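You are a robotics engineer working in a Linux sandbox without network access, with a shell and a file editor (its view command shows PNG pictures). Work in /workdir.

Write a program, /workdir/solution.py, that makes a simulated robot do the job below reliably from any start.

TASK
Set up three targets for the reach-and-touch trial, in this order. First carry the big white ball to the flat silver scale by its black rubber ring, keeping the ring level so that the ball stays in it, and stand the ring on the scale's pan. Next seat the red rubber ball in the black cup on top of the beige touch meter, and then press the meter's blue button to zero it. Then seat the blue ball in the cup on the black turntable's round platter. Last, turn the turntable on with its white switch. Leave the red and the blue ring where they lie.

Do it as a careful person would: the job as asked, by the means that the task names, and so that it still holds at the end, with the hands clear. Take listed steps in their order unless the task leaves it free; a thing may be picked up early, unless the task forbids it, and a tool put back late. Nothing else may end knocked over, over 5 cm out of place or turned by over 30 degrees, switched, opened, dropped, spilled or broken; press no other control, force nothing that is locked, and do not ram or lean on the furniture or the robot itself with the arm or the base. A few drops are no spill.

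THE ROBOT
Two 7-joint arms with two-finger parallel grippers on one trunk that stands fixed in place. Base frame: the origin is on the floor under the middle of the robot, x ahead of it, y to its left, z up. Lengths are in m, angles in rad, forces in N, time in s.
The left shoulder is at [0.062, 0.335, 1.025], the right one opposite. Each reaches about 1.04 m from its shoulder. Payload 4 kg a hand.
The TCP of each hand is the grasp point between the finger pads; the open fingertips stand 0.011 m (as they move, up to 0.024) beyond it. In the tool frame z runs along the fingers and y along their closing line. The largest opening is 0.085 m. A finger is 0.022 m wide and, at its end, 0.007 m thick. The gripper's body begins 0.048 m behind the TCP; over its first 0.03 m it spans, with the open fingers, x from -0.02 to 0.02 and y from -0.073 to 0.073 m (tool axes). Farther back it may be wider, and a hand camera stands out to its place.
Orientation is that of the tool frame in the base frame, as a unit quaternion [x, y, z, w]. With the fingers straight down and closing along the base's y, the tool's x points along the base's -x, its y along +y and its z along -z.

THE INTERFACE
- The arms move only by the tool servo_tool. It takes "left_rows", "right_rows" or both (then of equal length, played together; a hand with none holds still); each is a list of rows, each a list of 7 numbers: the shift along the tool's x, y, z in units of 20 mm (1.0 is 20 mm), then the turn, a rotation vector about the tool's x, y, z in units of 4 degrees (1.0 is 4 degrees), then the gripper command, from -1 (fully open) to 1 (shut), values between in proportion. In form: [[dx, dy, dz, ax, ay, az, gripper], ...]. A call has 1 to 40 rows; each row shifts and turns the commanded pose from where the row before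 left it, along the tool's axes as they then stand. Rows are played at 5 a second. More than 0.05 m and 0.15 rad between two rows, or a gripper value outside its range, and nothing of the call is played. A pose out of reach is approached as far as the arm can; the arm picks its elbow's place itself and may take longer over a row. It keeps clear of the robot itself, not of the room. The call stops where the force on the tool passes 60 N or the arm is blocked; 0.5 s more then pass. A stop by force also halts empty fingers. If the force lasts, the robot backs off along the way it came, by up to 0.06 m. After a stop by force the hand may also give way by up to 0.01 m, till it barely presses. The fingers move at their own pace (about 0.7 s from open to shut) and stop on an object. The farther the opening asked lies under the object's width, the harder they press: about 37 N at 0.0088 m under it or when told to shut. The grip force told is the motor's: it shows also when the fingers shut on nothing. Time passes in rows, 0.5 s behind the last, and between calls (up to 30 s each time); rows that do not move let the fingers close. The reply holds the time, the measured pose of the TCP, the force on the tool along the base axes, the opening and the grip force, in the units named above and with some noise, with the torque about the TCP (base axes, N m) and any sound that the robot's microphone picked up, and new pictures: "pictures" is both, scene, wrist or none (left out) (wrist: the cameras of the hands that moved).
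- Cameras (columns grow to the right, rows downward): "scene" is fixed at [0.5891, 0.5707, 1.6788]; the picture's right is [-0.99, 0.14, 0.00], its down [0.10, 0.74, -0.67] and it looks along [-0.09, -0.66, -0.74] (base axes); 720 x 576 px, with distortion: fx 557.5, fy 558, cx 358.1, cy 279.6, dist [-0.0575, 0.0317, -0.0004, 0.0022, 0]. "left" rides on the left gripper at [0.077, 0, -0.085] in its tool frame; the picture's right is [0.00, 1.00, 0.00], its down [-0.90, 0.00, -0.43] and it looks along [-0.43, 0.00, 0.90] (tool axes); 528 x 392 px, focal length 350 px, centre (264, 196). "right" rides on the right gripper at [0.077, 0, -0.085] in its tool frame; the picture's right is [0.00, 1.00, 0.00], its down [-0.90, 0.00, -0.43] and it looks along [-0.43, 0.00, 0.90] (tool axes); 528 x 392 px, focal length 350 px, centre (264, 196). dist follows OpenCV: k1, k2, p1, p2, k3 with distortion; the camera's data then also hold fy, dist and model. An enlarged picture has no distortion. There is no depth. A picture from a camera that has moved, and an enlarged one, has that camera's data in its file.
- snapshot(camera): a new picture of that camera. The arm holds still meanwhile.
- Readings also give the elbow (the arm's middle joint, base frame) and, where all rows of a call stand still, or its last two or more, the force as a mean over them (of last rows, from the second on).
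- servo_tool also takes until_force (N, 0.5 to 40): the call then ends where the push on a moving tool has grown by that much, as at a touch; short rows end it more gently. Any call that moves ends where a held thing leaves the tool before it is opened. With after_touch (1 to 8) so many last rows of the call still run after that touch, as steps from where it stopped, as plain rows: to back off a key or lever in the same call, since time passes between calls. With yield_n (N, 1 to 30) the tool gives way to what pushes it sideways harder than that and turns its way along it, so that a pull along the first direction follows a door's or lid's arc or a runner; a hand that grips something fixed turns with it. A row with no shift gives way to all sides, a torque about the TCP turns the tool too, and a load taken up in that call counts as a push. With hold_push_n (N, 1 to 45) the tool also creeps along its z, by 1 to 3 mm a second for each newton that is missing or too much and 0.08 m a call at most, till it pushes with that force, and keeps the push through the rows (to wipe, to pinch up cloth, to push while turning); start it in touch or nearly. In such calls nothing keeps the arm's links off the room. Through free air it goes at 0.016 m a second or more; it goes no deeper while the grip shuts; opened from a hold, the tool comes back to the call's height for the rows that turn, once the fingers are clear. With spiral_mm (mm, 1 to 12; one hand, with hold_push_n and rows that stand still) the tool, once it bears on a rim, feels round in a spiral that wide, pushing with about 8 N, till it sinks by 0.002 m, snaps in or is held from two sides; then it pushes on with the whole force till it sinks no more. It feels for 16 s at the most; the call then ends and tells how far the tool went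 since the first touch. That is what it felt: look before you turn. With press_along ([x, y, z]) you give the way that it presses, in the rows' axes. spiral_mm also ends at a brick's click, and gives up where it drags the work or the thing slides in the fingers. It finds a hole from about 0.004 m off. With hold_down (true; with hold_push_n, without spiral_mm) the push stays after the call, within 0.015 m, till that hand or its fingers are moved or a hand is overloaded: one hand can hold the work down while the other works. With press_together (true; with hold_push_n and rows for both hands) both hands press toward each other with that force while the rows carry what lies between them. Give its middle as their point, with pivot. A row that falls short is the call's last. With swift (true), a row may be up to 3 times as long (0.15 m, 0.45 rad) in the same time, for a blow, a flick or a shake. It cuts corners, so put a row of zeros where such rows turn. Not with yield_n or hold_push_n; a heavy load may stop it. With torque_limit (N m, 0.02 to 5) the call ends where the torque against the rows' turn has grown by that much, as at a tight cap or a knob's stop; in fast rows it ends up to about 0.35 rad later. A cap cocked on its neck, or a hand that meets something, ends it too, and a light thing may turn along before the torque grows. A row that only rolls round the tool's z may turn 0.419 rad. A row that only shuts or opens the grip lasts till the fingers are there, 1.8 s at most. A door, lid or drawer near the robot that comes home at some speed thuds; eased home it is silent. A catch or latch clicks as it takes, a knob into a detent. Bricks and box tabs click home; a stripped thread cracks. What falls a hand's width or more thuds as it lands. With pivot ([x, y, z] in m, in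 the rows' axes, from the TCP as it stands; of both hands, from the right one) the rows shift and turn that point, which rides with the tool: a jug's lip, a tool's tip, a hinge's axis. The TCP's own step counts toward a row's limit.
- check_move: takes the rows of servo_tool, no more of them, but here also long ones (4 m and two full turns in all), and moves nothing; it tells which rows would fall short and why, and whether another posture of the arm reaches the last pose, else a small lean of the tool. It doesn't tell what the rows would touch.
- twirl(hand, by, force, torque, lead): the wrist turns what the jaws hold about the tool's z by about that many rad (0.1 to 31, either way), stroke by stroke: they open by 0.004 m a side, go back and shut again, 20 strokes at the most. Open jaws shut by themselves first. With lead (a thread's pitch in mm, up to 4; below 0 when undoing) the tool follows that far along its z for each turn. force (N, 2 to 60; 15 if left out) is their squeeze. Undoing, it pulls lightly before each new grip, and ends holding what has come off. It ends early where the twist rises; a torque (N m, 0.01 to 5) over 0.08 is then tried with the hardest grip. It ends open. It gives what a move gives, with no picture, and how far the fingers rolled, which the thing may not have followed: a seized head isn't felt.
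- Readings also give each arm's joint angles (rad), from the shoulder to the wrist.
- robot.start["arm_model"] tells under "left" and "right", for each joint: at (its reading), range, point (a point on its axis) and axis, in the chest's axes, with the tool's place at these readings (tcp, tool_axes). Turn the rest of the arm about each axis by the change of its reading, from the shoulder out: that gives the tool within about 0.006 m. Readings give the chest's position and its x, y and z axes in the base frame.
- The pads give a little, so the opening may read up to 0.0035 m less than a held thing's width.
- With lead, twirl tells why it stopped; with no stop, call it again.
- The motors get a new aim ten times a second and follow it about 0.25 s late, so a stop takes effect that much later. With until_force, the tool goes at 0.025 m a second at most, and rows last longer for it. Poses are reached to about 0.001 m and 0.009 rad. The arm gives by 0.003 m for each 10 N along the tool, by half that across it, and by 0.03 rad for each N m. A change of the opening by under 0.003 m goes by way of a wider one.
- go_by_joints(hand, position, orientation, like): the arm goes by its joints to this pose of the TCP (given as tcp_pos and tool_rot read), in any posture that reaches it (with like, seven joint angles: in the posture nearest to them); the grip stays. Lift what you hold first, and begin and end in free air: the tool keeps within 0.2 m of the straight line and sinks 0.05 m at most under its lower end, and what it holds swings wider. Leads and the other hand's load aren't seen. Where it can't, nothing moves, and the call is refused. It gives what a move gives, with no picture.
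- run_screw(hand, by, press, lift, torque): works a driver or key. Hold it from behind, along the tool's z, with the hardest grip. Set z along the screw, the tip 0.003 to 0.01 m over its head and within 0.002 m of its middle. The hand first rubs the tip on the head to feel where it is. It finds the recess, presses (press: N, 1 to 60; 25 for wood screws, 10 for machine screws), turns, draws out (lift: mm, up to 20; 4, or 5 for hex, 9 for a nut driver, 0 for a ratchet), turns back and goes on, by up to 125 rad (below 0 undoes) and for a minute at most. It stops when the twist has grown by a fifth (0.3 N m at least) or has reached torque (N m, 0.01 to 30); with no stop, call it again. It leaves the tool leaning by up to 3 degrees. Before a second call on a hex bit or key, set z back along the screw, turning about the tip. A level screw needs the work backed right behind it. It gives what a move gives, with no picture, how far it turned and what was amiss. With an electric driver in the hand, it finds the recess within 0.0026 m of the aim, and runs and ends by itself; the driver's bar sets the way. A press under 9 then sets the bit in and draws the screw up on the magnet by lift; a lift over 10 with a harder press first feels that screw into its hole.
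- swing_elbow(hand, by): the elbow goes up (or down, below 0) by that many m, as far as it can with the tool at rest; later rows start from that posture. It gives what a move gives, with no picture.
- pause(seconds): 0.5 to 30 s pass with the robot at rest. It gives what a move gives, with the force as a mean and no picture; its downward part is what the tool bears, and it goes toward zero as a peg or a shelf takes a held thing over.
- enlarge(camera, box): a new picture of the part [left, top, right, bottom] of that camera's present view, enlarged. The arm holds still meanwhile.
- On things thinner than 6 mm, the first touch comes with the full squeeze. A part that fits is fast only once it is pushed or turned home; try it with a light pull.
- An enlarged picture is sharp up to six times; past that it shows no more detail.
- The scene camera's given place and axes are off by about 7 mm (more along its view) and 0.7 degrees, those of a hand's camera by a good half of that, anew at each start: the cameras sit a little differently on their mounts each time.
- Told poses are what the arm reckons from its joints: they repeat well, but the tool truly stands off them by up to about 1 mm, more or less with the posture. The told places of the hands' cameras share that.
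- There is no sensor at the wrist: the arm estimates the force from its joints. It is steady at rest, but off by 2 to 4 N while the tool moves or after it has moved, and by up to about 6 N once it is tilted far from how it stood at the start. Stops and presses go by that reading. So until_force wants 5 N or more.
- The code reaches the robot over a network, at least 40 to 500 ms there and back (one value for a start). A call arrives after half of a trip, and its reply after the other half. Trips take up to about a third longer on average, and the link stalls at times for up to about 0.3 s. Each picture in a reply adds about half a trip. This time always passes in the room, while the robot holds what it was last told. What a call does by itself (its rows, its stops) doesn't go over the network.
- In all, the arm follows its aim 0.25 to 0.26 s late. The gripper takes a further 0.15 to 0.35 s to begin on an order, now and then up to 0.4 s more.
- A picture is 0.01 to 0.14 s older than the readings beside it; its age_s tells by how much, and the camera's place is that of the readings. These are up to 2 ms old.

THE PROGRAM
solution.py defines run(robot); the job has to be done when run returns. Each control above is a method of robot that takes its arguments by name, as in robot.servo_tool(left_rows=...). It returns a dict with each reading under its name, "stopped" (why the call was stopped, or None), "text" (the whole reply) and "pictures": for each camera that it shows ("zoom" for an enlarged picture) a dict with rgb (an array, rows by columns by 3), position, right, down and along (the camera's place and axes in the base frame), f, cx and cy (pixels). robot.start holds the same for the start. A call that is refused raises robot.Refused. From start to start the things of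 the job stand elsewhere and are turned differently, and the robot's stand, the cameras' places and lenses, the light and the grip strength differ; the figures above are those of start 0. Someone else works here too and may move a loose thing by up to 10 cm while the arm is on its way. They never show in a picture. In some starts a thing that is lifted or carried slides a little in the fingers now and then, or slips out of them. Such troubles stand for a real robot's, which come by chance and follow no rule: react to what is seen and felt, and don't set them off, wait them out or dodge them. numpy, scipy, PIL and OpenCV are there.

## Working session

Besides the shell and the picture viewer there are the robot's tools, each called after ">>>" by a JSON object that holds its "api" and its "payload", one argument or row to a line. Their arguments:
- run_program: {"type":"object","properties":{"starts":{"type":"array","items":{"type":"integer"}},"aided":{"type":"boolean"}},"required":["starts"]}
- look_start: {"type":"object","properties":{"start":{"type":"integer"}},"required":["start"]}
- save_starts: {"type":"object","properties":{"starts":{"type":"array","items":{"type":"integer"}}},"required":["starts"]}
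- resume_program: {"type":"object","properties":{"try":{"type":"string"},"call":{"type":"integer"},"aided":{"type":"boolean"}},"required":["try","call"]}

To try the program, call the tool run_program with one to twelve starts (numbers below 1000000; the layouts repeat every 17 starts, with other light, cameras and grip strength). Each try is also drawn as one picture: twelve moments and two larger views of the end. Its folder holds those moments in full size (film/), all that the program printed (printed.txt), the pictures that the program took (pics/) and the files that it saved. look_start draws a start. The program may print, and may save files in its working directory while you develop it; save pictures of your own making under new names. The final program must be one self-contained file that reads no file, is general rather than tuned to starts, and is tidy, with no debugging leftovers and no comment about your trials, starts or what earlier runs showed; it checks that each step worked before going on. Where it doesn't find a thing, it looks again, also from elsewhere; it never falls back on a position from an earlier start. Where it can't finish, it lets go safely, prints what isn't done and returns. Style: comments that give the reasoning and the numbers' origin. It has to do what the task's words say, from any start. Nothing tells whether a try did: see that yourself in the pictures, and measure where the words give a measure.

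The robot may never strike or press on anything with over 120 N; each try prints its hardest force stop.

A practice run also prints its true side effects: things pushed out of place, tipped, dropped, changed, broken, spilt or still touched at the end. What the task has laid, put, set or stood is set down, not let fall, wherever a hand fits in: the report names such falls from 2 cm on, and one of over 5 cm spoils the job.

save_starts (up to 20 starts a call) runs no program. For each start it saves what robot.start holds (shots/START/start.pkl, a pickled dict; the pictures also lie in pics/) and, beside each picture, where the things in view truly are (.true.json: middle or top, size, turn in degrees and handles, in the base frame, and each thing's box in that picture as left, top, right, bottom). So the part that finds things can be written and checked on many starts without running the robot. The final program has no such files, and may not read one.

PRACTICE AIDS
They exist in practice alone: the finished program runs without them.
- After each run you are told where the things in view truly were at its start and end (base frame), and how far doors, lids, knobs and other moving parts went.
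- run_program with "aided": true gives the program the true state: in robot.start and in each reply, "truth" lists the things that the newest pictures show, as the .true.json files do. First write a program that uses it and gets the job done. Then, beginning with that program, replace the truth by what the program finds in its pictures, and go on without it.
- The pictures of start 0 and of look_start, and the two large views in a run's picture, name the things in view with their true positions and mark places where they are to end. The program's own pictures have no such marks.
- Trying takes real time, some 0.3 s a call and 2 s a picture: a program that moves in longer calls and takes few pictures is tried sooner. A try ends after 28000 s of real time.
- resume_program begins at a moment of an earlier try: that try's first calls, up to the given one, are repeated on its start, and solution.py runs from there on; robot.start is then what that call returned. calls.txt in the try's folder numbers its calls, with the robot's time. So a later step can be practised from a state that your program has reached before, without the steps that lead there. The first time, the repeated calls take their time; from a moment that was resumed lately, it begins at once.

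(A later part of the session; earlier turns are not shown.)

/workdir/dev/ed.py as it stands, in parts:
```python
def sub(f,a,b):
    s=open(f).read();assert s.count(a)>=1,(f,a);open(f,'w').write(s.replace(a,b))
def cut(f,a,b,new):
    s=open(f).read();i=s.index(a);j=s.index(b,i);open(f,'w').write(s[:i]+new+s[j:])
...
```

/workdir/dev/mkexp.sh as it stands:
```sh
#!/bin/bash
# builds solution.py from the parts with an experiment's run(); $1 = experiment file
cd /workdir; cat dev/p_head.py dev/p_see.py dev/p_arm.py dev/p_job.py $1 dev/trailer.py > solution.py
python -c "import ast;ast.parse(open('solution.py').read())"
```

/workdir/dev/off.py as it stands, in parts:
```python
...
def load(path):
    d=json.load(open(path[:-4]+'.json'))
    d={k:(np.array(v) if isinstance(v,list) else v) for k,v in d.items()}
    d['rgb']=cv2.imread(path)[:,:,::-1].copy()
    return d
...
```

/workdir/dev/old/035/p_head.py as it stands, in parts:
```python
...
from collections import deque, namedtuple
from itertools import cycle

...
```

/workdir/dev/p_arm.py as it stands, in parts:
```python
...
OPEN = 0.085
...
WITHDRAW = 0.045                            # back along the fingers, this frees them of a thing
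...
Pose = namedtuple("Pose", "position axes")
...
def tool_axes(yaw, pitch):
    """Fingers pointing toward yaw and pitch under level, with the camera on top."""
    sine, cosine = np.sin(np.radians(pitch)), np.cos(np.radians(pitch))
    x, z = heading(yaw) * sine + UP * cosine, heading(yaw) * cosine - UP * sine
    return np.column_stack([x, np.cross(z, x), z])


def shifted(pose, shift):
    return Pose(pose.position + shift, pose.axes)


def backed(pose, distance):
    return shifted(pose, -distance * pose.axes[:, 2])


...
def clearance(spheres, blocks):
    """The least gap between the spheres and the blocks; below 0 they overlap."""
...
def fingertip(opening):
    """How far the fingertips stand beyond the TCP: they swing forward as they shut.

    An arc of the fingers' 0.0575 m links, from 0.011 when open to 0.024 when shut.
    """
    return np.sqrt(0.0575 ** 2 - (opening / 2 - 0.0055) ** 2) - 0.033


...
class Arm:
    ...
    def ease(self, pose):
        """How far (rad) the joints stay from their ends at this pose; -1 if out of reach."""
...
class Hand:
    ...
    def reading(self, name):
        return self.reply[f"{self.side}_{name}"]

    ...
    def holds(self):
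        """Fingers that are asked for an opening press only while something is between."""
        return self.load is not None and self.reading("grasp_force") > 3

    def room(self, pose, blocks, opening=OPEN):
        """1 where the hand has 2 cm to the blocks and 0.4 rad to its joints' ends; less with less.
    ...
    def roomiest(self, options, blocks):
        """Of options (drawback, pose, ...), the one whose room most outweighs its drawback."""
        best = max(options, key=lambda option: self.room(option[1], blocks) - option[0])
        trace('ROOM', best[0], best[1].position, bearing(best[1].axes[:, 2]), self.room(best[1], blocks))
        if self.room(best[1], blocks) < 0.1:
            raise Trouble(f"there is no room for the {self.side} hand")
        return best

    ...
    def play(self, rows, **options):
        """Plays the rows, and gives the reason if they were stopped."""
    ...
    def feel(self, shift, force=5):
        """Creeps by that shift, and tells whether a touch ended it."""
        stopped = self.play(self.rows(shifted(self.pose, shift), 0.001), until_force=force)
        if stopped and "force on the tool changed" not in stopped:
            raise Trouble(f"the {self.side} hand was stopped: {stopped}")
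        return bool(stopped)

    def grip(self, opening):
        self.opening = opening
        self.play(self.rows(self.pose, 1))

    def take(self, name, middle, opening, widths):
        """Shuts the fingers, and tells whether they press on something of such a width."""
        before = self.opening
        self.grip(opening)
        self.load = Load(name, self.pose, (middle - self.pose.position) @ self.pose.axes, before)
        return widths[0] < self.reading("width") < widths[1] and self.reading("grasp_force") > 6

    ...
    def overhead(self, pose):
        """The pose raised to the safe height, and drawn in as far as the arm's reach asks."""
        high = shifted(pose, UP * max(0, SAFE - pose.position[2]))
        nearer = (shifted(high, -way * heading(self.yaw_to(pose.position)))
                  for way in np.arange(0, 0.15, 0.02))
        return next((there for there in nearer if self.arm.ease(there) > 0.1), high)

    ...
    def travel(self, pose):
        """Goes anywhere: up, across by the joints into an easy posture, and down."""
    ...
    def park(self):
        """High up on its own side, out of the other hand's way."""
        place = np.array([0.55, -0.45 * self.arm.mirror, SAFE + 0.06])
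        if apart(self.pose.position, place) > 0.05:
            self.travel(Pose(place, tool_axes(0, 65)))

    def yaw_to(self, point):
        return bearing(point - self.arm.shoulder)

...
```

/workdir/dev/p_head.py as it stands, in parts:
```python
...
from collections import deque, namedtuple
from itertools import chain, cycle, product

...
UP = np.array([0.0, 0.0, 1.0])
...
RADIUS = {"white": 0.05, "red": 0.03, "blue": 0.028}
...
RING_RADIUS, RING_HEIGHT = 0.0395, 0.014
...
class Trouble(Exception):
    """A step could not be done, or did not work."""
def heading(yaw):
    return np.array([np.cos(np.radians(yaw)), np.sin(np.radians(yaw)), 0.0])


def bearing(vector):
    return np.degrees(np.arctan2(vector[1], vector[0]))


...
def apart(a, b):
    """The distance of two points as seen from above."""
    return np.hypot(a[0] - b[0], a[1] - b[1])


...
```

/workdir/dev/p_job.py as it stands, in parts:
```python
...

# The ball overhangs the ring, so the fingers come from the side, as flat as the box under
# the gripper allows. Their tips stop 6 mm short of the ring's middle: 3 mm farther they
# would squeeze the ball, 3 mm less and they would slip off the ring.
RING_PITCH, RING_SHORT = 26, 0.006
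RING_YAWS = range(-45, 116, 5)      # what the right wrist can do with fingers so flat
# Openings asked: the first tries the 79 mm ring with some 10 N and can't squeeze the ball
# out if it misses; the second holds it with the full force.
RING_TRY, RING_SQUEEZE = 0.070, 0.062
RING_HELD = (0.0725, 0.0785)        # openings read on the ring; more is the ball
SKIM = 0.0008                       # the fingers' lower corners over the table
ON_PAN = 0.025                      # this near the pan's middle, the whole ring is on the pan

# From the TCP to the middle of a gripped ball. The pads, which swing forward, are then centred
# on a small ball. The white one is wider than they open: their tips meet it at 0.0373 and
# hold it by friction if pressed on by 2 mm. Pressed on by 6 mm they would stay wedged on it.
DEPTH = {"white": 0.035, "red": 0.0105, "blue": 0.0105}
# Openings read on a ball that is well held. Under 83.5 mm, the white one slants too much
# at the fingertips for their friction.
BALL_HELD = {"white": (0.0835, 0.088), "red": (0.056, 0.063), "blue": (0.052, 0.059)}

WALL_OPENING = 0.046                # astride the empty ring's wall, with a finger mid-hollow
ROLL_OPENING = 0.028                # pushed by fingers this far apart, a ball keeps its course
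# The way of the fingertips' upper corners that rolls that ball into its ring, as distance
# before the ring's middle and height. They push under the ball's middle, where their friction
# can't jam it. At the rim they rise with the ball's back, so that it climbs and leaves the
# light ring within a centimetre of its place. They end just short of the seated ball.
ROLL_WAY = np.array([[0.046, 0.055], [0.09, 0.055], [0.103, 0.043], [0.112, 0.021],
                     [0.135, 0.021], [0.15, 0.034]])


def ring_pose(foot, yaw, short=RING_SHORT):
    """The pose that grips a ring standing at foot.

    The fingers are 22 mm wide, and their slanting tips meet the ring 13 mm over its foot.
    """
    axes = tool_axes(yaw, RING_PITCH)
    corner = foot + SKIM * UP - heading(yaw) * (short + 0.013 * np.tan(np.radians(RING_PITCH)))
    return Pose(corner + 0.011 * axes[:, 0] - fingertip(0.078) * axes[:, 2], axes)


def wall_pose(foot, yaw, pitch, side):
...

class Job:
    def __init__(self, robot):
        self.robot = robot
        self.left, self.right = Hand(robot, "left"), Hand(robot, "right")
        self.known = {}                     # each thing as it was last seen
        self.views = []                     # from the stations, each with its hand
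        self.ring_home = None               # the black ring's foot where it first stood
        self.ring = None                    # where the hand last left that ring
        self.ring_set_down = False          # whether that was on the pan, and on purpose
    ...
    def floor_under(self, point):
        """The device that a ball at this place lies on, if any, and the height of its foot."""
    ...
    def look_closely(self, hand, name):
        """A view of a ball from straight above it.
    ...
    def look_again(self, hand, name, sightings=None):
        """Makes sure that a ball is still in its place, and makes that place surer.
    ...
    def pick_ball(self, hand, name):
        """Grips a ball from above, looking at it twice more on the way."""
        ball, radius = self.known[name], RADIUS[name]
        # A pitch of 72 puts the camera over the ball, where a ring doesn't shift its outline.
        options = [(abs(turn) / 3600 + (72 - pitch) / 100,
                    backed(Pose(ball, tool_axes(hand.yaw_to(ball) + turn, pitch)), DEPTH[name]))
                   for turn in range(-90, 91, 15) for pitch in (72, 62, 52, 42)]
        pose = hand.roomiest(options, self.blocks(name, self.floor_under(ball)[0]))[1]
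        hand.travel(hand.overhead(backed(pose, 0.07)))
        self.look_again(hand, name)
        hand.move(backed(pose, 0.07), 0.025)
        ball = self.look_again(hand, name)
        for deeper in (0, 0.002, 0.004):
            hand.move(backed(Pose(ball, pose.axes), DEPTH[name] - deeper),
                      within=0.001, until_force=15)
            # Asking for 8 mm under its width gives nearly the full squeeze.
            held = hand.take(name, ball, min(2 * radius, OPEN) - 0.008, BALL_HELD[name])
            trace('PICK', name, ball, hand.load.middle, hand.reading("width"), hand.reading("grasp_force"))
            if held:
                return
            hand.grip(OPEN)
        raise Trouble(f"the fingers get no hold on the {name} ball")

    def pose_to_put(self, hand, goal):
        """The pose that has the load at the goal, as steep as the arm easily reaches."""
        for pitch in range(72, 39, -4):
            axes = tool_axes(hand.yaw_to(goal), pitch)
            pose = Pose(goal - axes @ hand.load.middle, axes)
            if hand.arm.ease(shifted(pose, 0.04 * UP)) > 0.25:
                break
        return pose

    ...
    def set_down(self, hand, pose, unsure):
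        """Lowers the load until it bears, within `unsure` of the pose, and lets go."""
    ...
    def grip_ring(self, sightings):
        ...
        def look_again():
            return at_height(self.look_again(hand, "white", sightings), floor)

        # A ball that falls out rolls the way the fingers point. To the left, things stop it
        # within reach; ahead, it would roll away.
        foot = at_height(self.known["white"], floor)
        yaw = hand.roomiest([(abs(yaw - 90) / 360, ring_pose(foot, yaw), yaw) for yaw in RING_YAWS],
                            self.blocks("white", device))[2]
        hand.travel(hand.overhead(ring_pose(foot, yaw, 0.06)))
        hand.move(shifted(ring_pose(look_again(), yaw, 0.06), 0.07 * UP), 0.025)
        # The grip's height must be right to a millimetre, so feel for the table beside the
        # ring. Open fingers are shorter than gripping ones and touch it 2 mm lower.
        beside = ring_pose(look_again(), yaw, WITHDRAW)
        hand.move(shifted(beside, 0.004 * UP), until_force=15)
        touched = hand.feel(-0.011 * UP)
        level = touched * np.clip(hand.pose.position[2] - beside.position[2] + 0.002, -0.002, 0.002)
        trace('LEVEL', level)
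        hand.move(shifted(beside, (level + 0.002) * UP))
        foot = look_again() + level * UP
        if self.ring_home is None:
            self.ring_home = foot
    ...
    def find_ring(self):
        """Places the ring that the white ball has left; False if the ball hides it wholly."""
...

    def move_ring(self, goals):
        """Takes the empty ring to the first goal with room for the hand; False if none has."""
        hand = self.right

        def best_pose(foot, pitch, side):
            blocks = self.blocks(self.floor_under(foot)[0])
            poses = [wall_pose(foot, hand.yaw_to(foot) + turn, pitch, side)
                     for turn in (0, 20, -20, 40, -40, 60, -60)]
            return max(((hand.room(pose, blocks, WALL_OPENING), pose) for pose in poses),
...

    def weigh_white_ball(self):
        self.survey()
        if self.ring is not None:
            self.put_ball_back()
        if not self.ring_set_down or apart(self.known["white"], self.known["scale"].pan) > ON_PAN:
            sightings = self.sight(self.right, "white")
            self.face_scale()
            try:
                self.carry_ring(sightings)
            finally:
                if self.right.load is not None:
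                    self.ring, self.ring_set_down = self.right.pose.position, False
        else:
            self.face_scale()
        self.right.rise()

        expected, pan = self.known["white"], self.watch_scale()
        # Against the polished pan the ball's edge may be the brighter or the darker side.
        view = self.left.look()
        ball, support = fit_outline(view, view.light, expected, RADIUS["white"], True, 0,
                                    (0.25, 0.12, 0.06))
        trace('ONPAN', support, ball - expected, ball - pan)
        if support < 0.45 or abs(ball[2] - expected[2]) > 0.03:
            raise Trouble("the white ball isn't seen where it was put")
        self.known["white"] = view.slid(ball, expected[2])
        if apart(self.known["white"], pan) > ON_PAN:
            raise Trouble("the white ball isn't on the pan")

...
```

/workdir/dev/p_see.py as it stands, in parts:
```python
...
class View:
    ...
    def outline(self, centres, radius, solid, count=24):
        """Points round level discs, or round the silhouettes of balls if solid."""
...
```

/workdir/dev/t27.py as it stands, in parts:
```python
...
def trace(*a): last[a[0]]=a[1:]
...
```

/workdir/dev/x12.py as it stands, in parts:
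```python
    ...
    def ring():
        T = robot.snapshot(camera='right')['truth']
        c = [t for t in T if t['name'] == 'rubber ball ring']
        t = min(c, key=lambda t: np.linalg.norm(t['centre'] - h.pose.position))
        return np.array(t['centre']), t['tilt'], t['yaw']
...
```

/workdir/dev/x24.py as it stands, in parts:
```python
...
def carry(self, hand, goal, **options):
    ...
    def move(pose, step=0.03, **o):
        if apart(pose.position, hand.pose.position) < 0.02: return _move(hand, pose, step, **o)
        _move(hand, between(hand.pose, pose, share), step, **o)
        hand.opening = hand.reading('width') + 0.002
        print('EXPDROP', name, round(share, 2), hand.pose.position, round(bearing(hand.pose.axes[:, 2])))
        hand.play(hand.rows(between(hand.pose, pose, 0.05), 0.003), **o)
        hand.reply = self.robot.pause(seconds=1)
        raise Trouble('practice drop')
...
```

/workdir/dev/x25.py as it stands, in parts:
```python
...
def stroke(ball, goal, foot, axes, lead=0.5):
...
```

```bash
cd /workdir; grep -h EXP runs/059_start161/log.txt; echo; grep -h EXP runs/059_start162/log.txt;  sed 's/ q\[.*//' runs/059_start162/log.txt | cut -c1-200 | sed -n 1,40p
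```

```text
EXP 50 8 dir 90 len 50 True dz 2.6 -2.3 [-1.3, 1.0, 6.5] None ball miss [73.  4.  0.] z 0.9 ring moved [ 0. -1.  0.] apart 123
EXP 50 8 dir -88 len 47 True dz 1.2 1.1 [-1.4, -0.1, 9.0] None ball miss [-0.  0.  0.] z 0.9 ring moved [0. 0. 0.] apart 76
EXP 50 8 dir -88 len 51 True dz 0.8 0.1 [-1.2, -2.3, 7.8] None ball miss [25. -0.  0.] z 0.902 ring moved [0. 0. 0.] apart 0
EXP end [array([ 0.711, -0.32 ,  0.857]), array([ 0.711, -0.32 ,  0.902])]
EXP 50 8 dir 30 len 50 True dz 1.0 1.9 [0.1, 0.9, 7.2] None ball miss [230. -17.   0.] z 0.9 ring moved [-2.  0.  0.] apart 283

EXP 50 8 dir 90 len 50 True dz 3.1 -1.7 [1.5, 1.8, 8.0] None ball miss [72. -1.  0.] z 0.9 ring moved [ 0. -1.  0.] apart 122
EXP 50 8 dir -90 len 46 True dz 1.7 1.5 [1.4, 0.3, 8.1] None ball miss [0. 0. 0.] z 0.9 ring moved [0. 0. 0.] apart 76
EXP 50 8 dir -90 len 51 True dz 1.7 0.7 [0.8, -0.6, 7.2] None ball miss [25. -0.  0.] z 0.902 ring moved [0. 0. 0.] apart 0
EXP end [array([ 0.661, -0.27 ,  0.857]), array([ 0.661, -0.27 ,  0.902])]
EXP 50 8 dir 30 len 50 True dz 0.8 2.5 [1.6, 0.6, 8.3] None ball miss [237. -11.   0.] z 0.9 ring moved [-0.  1.  0.] apart 288
EXP 50 8 dir -152 len 50 True dz 0.4 -0.0 [-0.7, 1.0, 7.9] None ball miss [ 1. -0.  0.] z 0.9 ring moved [0. 0. 0.] apart 237
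EXP 50 8 dir -152 len 50 True dz 0.6 -0.1 [-0.5, 1.0, 7.1] None ball miss [ 1. -1.  0.] z 0.9 ring moved [0. 0. 0.] apart 187
EXP 50 8 dir -152 len 50 True dz 0.7 -0.3 [0.2, 2.4, 7.3] None ball miss [-0. -0.  0.] z 0.9 ring moved [0. 0. 0.] apart 137
EXP 50 8 dir -152 len 50 True dz 0.3 0.2 [-0.5, 1.2, 6.7] None ball miss [ 1. -1.  0.] z 0.9 ring moved [0. 0. 0.] apart 86
EXP 50 8 dir -152 len 10 True dz 0.2 -0.2 [0.8, 1.9, 8.1] None ball miss [-0.  0.  0.] z 0.9 ring moved [0. 0. 0.] apart 76
EXP end [array([ 0.66 , -0.269,  0.857]), array([ 0.727, -0.233,  0.9  ])]
EXP 60 6 dir 168 len 51 True dz 0.6 -1.6 [1.1, 1.2, 5.5] None ball miss [-13. -78.   0.] z 0.9 ring moved [6. 3. 0.] apart 133
EXP 60 6 dir -113 len 50 True dz 1.4 0.9 [0.2, 1.0, 4.3] None ball miss [ 0. -0.  0.] z 0.9 ring moved [0. 0. 0.] apart 83
EXP 60 6 dir -113 len 58 True dz 1.0 1.4 [-0.4, 0.3, 4.7] None ball miss [25.  0.  0.] z 0.902 ring moved [0. 0. 0.] apart 0
EXP end [array([ 0.653, -0.271,  0.857]), array([ 0.653, -0.271,  0.902])]
EXP 45 0 dir 60 len 50 True dz 2.5 2.8 [-0.3, 1.2, 0.5] None ball miss [-50.   0.   0.] z 0.902 ring moved [0. 0. 0.] apart 0
EXP 45 0 dir 60 len 40 True dz 1.8 1.2 [-0.7, -0.2, -0.2] None ball miss [-40.  -0.   0.] z 0.902 ring moved [0. 0. 0.] apart 0
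EXP 45 0 dir 60 len 40 True dz 1.7 1.7 [0.4, 1.2, -1.0] None ball miss [-40.  -0.   0.] z 0.902 ring moved [0. 0. 0.] apart 0
EXP end [array([ 0.653, -0.271,  0.857]), array([ 0.653, -0.271,  0.902])]
  1 go_by r t7.1 p[0.6669, -0.3004, 1.1201] w0.0851 g0.2 F[0.4, 0.3, 0.7]
  2 snapshot right
  3 go_by r t10.4 p[0.66, -0.2699, 1.0904] w0.0851 g0.1 F[0.1, 0.6, -0.2]
  4 servo r t12.1 p[0.6524, -0.3005, 0.9975] w0.0851 g0.0 F[1.0, 1.1, 1.4]
  5 servo r t14.5 p[0.6525, -0.2997, 0.9983] w0.0 g28.5 F[1.3, 0.3, 0.8]
  6 servo r t15.9 p[0.6535, -0.3011, 0.9758] w0.0 g27.8 F[-0.2, 0.4, 1.3]
  7 servo r t18.8 p[0.6533, -0.3011, 0.9712] w0.0 g28.5 F[0.2, 1.6, 1.7]
     > stopped in row 9 (right hand): the force on the tool changed by as much as was asked; the commanded pose now lies on the row's line, as far along as the tool go
  8 servo r t24.4 p[0.6545, -0.1979, 0.9825] w0.0 g27.8 F[1.5, 1.8, 8.0]
      truth white ball [ 0.66  -0.27   0.902] -> [ 0.661 -0.219  0.91 ]
  9 servo r t26.2 p[0.6536, -0.2013, 0.9914] w0.0 g28.2 F[0.3, 1.5, -0.7]
      truth white ball [ 0.661 -0.219  0.91 ] -> [ 0.661 -0.148  0.9  ]
  10 servo r t27.5 p[0.6545, -0.1972, 0.9973] w0.0 g28.4 F[0.4, -0.2, -0.9]
  11 servo r t28.8 p[0.6542, -0.198, 1.0476] w0.0 g28.1 F[-0.2, 2.2, 0.4]
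  12 snapshot right
EXP 50 8 dir 90 len 50 True dz 3.1 -1.7 [1.5, 1.8, 8.0] None ball miss [72. -1.  0.] z 0.9 ring moved [ 0. -1.  0.] apart 122
  13 servo r t31.0 p[0.6548, -0.1278, 0.9995] w0.0 g28.1 F[-0.2, 0.8, -0.6]
  14 servo r t32.0 p[0.6546, -0.1279, 0.9999] w0.0 g28.4 F[0.0, 1.3, -1.5]
  15 servo r t33.5 p[0.654, -0.1274, 0.9786] w0.0 g27.9 F[0.5, 1.2, -1.3]
  16 servo r t37.0 p[0.6537, -0.1274, 0.9721] w0.0 g27.8 F[0.5, 1.2, 0.4]
     > stopped in row 13 (right hand): the force on the tool changed by as much as was asked; the commanded pose now lies on the row's line, as far along as the tool g
  17 servo r t42.7 p[0.6551, -0.2193, 0.9719] w0.0 g28.5 F[1.4, 0.3, 8.1]
      truth white ball [ 0.661 -0.148  0.9  ] -> [ 0.662 -0.194  0.9  ]
  18 servo r t44.4 p[0.6537, -0.2187, 0.9806] w0.0 g27.7 F[0.4, 0.9, -0.4]
  19 servo r t45.7 p[0.6553, -0.2198, 0.9864] w0.0 g28.0 F[1.8, 1.1, -0.6]
  20 servo r t47.0 p[0.6548, -0.2186, 1.0366] w0.0 g27.8 F[1.0, 0.4, -1.8]
  21 snapshot right
EXP 50 8 dir -90 len 46 True dz 1.7 1.5 [1.4, 0.3, 8.1] None ball miss [0. 0. 0.] z 0.9 ring moved [0. 0. 0.] apart 76
  22 servo r t49.0 p[0.6542, -0.1745, 1.001] w0.0 g28.4 F[0.0, 1.2, 0.1]
  23 servo r t50.0 p[0.6542, -0.1747, 1.0009] w0.0 g28.0 F[0.2, 1.5, -0.2]
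  24 servo r t51.5 p[0.6539, -0.1742, 0.9789] w0.0 g28.0 F[0.5, 1.1, -0.3]
  25 servo r t54.8 p[0.6547, -0.1738, 0.9726] w0.0 g28.4 F[0.8, 1.1, 2.2]
     > stopped in row 12 (right hand): the force on the tool changed by as much as was asked; the commanded pose now lies on the row's line, as far along as the tool g
  26 servo r t60.5 p[0.655, -0.2796, 0.9779] w0.0 g28.5 F[0.8, -0.6, 7.2]
      truth white ball [ 0.661 -0.193  0.9  ] -> [ 0.662 -0.245  0.911]
  27 servo r t62.1 p[0.6542, -0.2778, 0.9871] w0.0 g28.4 F[0.3, 0.6, -1.1]
      truth white ball [ 0.662 -0.245  0.911] -> [ 0.661 -0.27   0.902]
  28 servo r t63.4 p[0.6548, -0.2792, 0.9932] w0.0 g28.0 F[-0.1, 1.4, -1.8]
  29 servo r t64.7 p[0.654, -0.2797, 1.043] w0.0 g28.3 F[0.9, 0.3, 0.4]
  30 snapshot right
```

```bash
cd /workdir; python - <<'E'
import glob,re,os
for d in sorted(glob.glob('runs/0*_start*')):
    f=d+'/log.txt'
    if not os.path.exists(f): continue
    L=open(f).read().split('\n')
    lastring=None;kind=None;P=None
    for i,l in enumerate(L):
        if l.startswith(('RING ','WALL','PICK')): kind=l.split()[0]+(' '+l.split()[1] if l.startswith('PICK') else ''); home=P
        m=re.search(r' r t([\d.]+) p\[([^\]]*)\]',l)
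        if m: P=[float(x) for x in m.group(2).split(',')]+[float(m.group(1))]
        if 'held thing left' in l and l.startswith('     >') and kind=='RING':
            print(d, [round(a-b,3) for a,b in zip(P,home)], l[7:30])
E
grep -l "left the tool" runs/0{20,35}_*/printed.txt
```

```text
runs/010_start101 [-0.001, 0.0, 0.061, 7.2] stopped in row 4 (right
runs/015_start101 [-0.0, 0.001, 0.063, 2.7] stopped in row 1 (right
runs/016_start123 [0.0, -0.0, 0.051, 2.1] stopped in row 7 (right
runs/033_start138 [-0.07, 0.096, 0.079, 9.1] stopped in row 7 (right
runs/034_start148 [-0.001, 0.0, 0.077, 4.7] stopped in row 8 (right
runs/058_start154 [-0.001, -0.001, 0.083, 5.1] stopped in row 9 (right
runs/058_start154 [-0.038, 0.025, 0.094, 7.3] stopped in row 3 (right
runs/020_start200/printed.txt
runs/035_start220/printed.txt
runs/035_start221/printed.txt
runs/035_start222/printed.txt
```

```bash
cd /workdir; for r in 020_start200 035_start220 035_start221 035_start222; do echo == $r; head -c 900 runs/$r/printed.txt; grep -n -i "left the tool" runs/$r/calls.txt | head -3; done; head -70 runs/035_start220/calls.txt | tail -25 | cut -c1-200; grep -l "lost its load" runs/*/log.txt
```

```text
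== 020_start200
Done: find the things
Trying to stand the white ball's ring on the scale: the right hand was stopped: stopped in row 8 (right hand): the held thing left the tool; the commanded pose is now the measured one
Trying to stand the white ball's ring on the scale: the right hand was stopped: stopped in row 4 (right hand): the held thing left the tool; the commanded pose is now the measured one
Trying to stand the white ball's ring on the scale: the right hand was stopped: stopped in row 4 (right hand): the held thing left the tool; the commanded pose is now the measured one
Trying to stand the white ball's ring on the scale: the right hand was stopped: stopped in row 4 (right hand): the held thing left the tool; the commanded pose is now the measured one
Trying to stand the white ball's ring on the scale: the right hand was stopped: stopped in row 4 (right hand): the held thing left the tool; t== 035_start220
Done: find the things
Trying to stand the white ball's ring on the scale: the right hand was stopped: stopped in row 1 (right hand): the held thing left the tool; the commanded pose is now the measured one
Trying to stand the white ball's ring on the scale: not found anywhere: white
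Trying to stand the white ball's ring on the scale: not found anywhere: white
Trying to stand the white ball's ring on the scale: not found anywhere: white
Trying to stand the white ball's ring on the scale: not found anywhere: white
Trying to stand the white ball's ring on the scale: not found anywhere: white
Not done: stand the white ball's ring on the scale; seat the red ball on the meter; zero the meter; seat the blue ball on the turntable; switch the turntable on
== 035_start221
Done: find the things
Trying to stand the white ball's ring on the scale: the right hand was stopped: stopped in row 7 (right hand): the held thing left the tool; the commanded pose is now the measured one
Trying to stand the white ball's ring on the scale: the right hand was stopped: stopped in row 7 (right hand): the held thing left the tool; the commanded pose is now the measured one
Done: stand the white ball's ring on the scale
Done: seat the red ball on the meter
Done: zero the meter
Done: seat the blue ball on the turntable
Done: switch the turntable on
== 035_start222
Done: find the things
Trying to stand the white ball's ring on the scale: the right hand was stopped: stopped in row 9 (right hand): the held thing left the tool; the commanded pose is now the measured one
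Trying to stand the white ball's ring on the scale: the right hand was stopped: stopped in row 4 (right hand): the held thing left the tool; the commanded pose is now the measured one
Trying to stand the white ball's ring on the scale: the right hand was stopped: stopped in row 4 (right hand): the held thing left the tool; the commanded pose is now the measured one
Trying to stand the white ball's ring on the scale: the fingers get no hold on the white ball
Trying to stand the white ball's ring on the scale: the fingers get no hold on the white ball
Trying to stand the white ball's ring on the scale: the right hand was stopped: stopped in row 4 (right hand): the held thing left the too46 109.7 s servo_tool
47 109.9 s snapshot
48 111.1 s servo_tool
49 113.7 s go_by_joints
50 114.8 s servo_tool
51 115.0 s snapshot
52 116.3 s servo_tool
53 118.9 s go_by_joints
54 119.1 s snapshot
55 121.8 s go_by_joints
56 122.0 s snapshot
57 125.4 s go_by_joints
58 125.6 s snapshot
59 130.2 s go_by_joints
60 130.3 s snapshot
61 132.8 s go_by_joints
62 133.0 s snapshot
63 136.7 s go_by_joints
64 136.9 s snapshot
65 141.8 s go_by_joints
66 144.7 s go_by_joints
67 144.9 s snapshot
68 148.8 s go_by_joints
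69 149.0 s snapshot
70 152.6 s go_by_joints
```

```bash
cd /workdir; cat dev/ed.py; for f in runs/0[1-5]*_start*/log.txt; do grep -E "^PICK (red|blue)" $f | awk -v f=$f '{n[$2]++} END{for(k in n) if(n[k]>1) print f,k,n[k]}'; done; cat runs/0[1-5]*_start*/log.txt | grep -E "^PICK (red|blue)" | awk '{print $2, $(NF-1)}' | sort | uniq -c | awk '{printf "%s %s:%s  ", $2,$3,$1}'
```

```text
def sub(f,a,b):
    s=open(f).read();assert s.count(a)>=1,(f,a);open(f,'w').write(s.replace(a,b))
def cut(f,a,b,new):
    s=open(f).read();i=s.index(a);j=s.index(b,i);open(f,'w').write(s[:i]+new+s[j:])
J='/workdir/dev/p_job.py';A='/workdir/dev/p_arm.py';S='/workdir/dev/p_see.py';H='/workdir/dev/p_head.py'
blue 0.0554:5  blue 0.0555:8  blue 0.0556:24  blue 0.0557:9  blue 0.0558:6  red 0.0595:24  red 0.0596:16  red 0.0597:11  red 0.0598:1  red 0.0601:1  
```

```bash
cd /workdir; python - <<'E'
exec(open('dev/ed.py').read())
cut(J,"# The ball overhangs the ring, so the fingers","class Job:",'''# The ball overhangs the ring, so the fingers come from the side, as flat as the box under
# the gripper allows. Their lower corners stop 12 mm short of the ring's middle. That puts the
# slanting tips on the ring's widest part; much farther on, they would squeeze the ball.
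RING_PITCH, RING_SHORT = 26, 0.0123
RING_YAWS = range(-45, 116, 5)      # what the right wrist can do with fingers so flat
# Openings asked: the first tries the 79 mm ring with some 10 N and can't squeeze the ball
# out if it misses; the second holds it with the full force.
RING_TRY, RING_SQUEEZE = 0.070, 0.062
RING_HELD = (0.0725, 0.0785)        # openings read on the ring; more is the ball
SKIM = 0.0008                       # the fingers' lower corners over the table
ON_PAN = 0.025                      # this near the pan's middle, the whole ring is on the pan

# From the TCP to the middle of a small ball that the pads, swung forward, are centred on.
BALL_DEPTH = 0.0105

# One stroke rolls the white ball by 55 mm or 63 degrees; the fingertips on it then stay near
# enough to its top not to slip. Coming from outside, it meets its ring 74 mm from the middle.
STROKE, BEFORE_RING = 0.055, 0.079


def ring_pose(foot, yaw, short=RING_SHORT, pitch=RING_PITCH):
    """The pose that grips a ring standing at foot. The fingers are 22 mm wide."""
    axes = tool_axes(yaw, pitch)
    corner = foot + SKIM * UP - short * heading(yaw)
    return Pose(corner + 0.011 * axes[:, 0] - fingertip(0.078) * axes[:, 2], axes)


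def stroke_poses(start, stop, ring, axes):
    """The way of shut fingertips that ride on the white ball's top while it rolls."""
    radius = RADIUS["white"]
    track = np.linspace(start, stop, 25)
    # Near the ring, the ball tips over its upper edge.
    to_edge = np.minimum(np.linalg.norm((track - ring)[:, :2], axis=1) - RING_RADIUS, radius)
    track[:, 2] = ring[2] + np.maximum(radius, RING_HEIGHT + np.sqrt(radius ** 2 - to_edge ** 2))
    turns = np.cumsum([0, *np.linalg.norm(np.diff(track, axis=0), axis=1)]) / radius
    ahead, corner = heading(bearing(stop - start)), axes @ [-0.011, 0, fingertip(0)]
    return [Pose(middle + radius * (np.sin(turn) * ahead + np.cos(turn) * UP) - corner, axes)
            for middle, turn in zip(track, turns - turns[-1] / 2)]


''')
cut(J,'        """Grips a ball from above, looking','    def pose_to_put','''        """Grips a small ball from above, looking at it twice more on the way."""
        ball, width = self.known[name], 2 * RADIUS[name]
        # A pitch of 72 puts the camera over the ball, where a ring doesn't shift its outline.
        options = [(abs(turn) / 3600 + (72 - pitch) / 100,
                    backed(Pose(ball, tool_axes(hand.yaw_to(ball) + turn, pitch)), BALL_DEPTH))
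                   for turn in range(-90, 91, 15) for pitch in (72, 62, 52, 42)]
        pose = hand.roomiest(options, self.blocks(name, self.floor_under(ball)[0]))[1]
        hand.travel(hand.overhead(backed(pose, 0.07)))
        self.look_again(hand, name)
        hand.move(backed(pose, 0.07), 0.025)
        ball = self.look_again(hand, name)
        hand.move(backed(Pose(ball, pose.axes), BALL_DEPTH), within=0.001, until_force=15)
        # Asking for 8 mm under its width gives nearly the full squeeze, and the pads give.
        held = hand.take(name, ball, width - 0.008, (width - 0.004, width + 0.003))
        trace('PICK', name, ball, hand.load.middle, hand.reading("width"), hand.reading("grasp_force"))
        if not held:
            hand.grip(OPEN)
            raise Trouble(f"the fingers get no hold on the {name} ball")

''')
sub(J,"ring_pose(foot, yaw, 0.06)","ring_pose(foot, yaw, 0.066)")
sub(J,"ring_pose(look_again(), yaw, 0.06)","ring_pose(look_again(), yaw, 0.066)")
sub(J,"ring_pose(look_again(), yaw, WITHDRAW)","ring_pose(look_again(), yaw, 0.051)")
cut(J,"    def move_ring(self, goals):","    def weigh_white_ball",'''    def fetch_ring(self):
        """Takes the empty ring back to where it first stood."""
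        hand, way = self.right, self.ring_home - self.ring
        # With no ball in the way, the fingers come steeply and reach to the ring's middle. They
        # haven't felt for its floor, so they stay 2 mm higher.
        poses = [ring_pose(self.ring + 0.002 * UP, hand.yaw_to(self.ring) + turn, 0, pitch)
                 for turn in range(-90, 91, 15) for pitch in (70, 50)]
        options = [(1 - hand.room(shifted(pose, way), self.blocks()), pose) for pose in poses]
        pose = hand.roomiest(options, self.blocks(self.floor_under(self.ring)[0]))[1]
        hand.travel(backed(pose, WITHDRAW))
        hand.move(pose, until_force=15)
        held = hand.take("ring", self.ring, RING_SQUEEZE, RING_HELD)
        trace('FETCH', hand.reading("width"), hand.reading("grasp_force"))
        if not held:
            raise Trouble("the fingers get no hold on the empty ring")
        try:
            self.carry(hand, shifted(pose, way + 0.02 * UP))
            self.set_down(hand, shifted(pose, way), 0.006)
        finally:
            self.ring = (hand.load.home if hand.holds() else hand.pose).position

    def next_stop(self):
        """Where the next stroke takes the white ball: as straight to its ring as things allow."""
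        ball = self.known["white"]
        way, yaw = apart(ball, self.ring), bearing(self.ring - ball)
        # It would run off from halfway up the ring, so one stroke takes it over the edge and on
        # to where it rolls into the hollow by itself.
        if way < BEFORE_RING + 0.007:
            return ball + max(way - 0.02, 0.01) * heading(yaw)
        blocks = self.blocks("white", self.floor_under(ball)[0])
        for turn in sorted(range(-90, 91, 10), key=abs):
            stop = ball + min(STROKE, way - BEFORE_RING) * heading(yaw + turn)
            gaps = [clearance(np.array([[*middle, RADIUS["white"]]]), blocks)
                    for middle in np.linspace(ball, stop, 6)]
            # It may already lie against something, and then must get no nearer to it.
            if min(gaps) > min(gaps[0], 0.005) - 0.0005:
                return stop
        raise Trouble("the white ball has no free way to its ring")

    def roll_ball(self, stop):
        """Rolls the white ball with the fingertips on its top, where nothing is in their way."""
        hand, ball = self.right, self.known["white"]
        # At a pitch of 45 their corners touch it all through the stroke; flatter, they reach farther.
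        for pitch in (45, 35, 25):
            poses = stroke_poses(ball, stop, self.ring, tool_axes(hand.yaw_to(ball), pitch))
            if all(hand.arm.ease(shifted(poses[end], 0.03 * UP)) > 0.05 for end in (0, -1)):
                break
        trace('ROLL', ball, stop, self.ring, pitch)
        hand.travel(hand.overhead(poses[0]))
        hand.grip(0)
        hand.move(shifted(poses[0], 0.01 * UP), within=0.0015, until_force=15)
        hand.feel(-0.018 * UP)
        hand.rub(poses, 8)
        hand.move(shifted(hand.pose, 0.02 * UP), 0.005)

    def put_ball_back(self):
        """After a slip the white ball may lie beside its ring or on its rim: gets it back in.

        It is wider than the fingers open, so it is rolled, with a fresh look for each stroke.
        """
        hand = self.right
        self.left.park()
        # Twelve strokes take it across half the table.
        for _ in range(12):
            self.look_closely(hand, "white")
            ball = self.look_again(hand, "white")
            if not self.find_ring():
                return
            device = self.floor_under(ball)[0]
            blocks = self.blocks("white", device)
            if self.floor_under(self.ring)[0] == device and any(
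                    hand.room(ring_pose(self.ring, yaw), blocks) > 0.3 for yaw in RING_YAWS):
                stop = self.next_stop()
                self.roll_ball(stop)
                self.known["white"] = stop
            elif device is None and apart(ball, self.ring_home) > BEFORE_RING + 0.02:
                self.fetch_ring()
            else:
                raise Trouble("the white ball and its ring can't be brought together")
        raise Trouble("the white ball isn't back in its ring")

''')
sub(A,'''    def grip(self, opening):''','''    def rub(self, poses, force):
        """Takes the steps between these poses with shut fingers, pressing down all the way."""
        rows = [[*((b.position - a.position) @ a.axes / 0.02).tolist(), 0, 0, 0, 1]
                for a, b in zip(poses, poses[1:])]
        stopped = self.play(rows, hold_push_n=force, press_along=(-UP @ poses[0].axes).tolist())
        if stopped:
            raise Trouble(f"the {self.side} hand was stopped: {stopped}")

    def grip(self, opening):''')
sub(H,"from itertools import chain, cycle, product","from itertools import cycle")
E
grep -n "product\|chain" dev/p_*.py; dev/mkexp.sh dev/x24.py
```

```text
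(no output)
```

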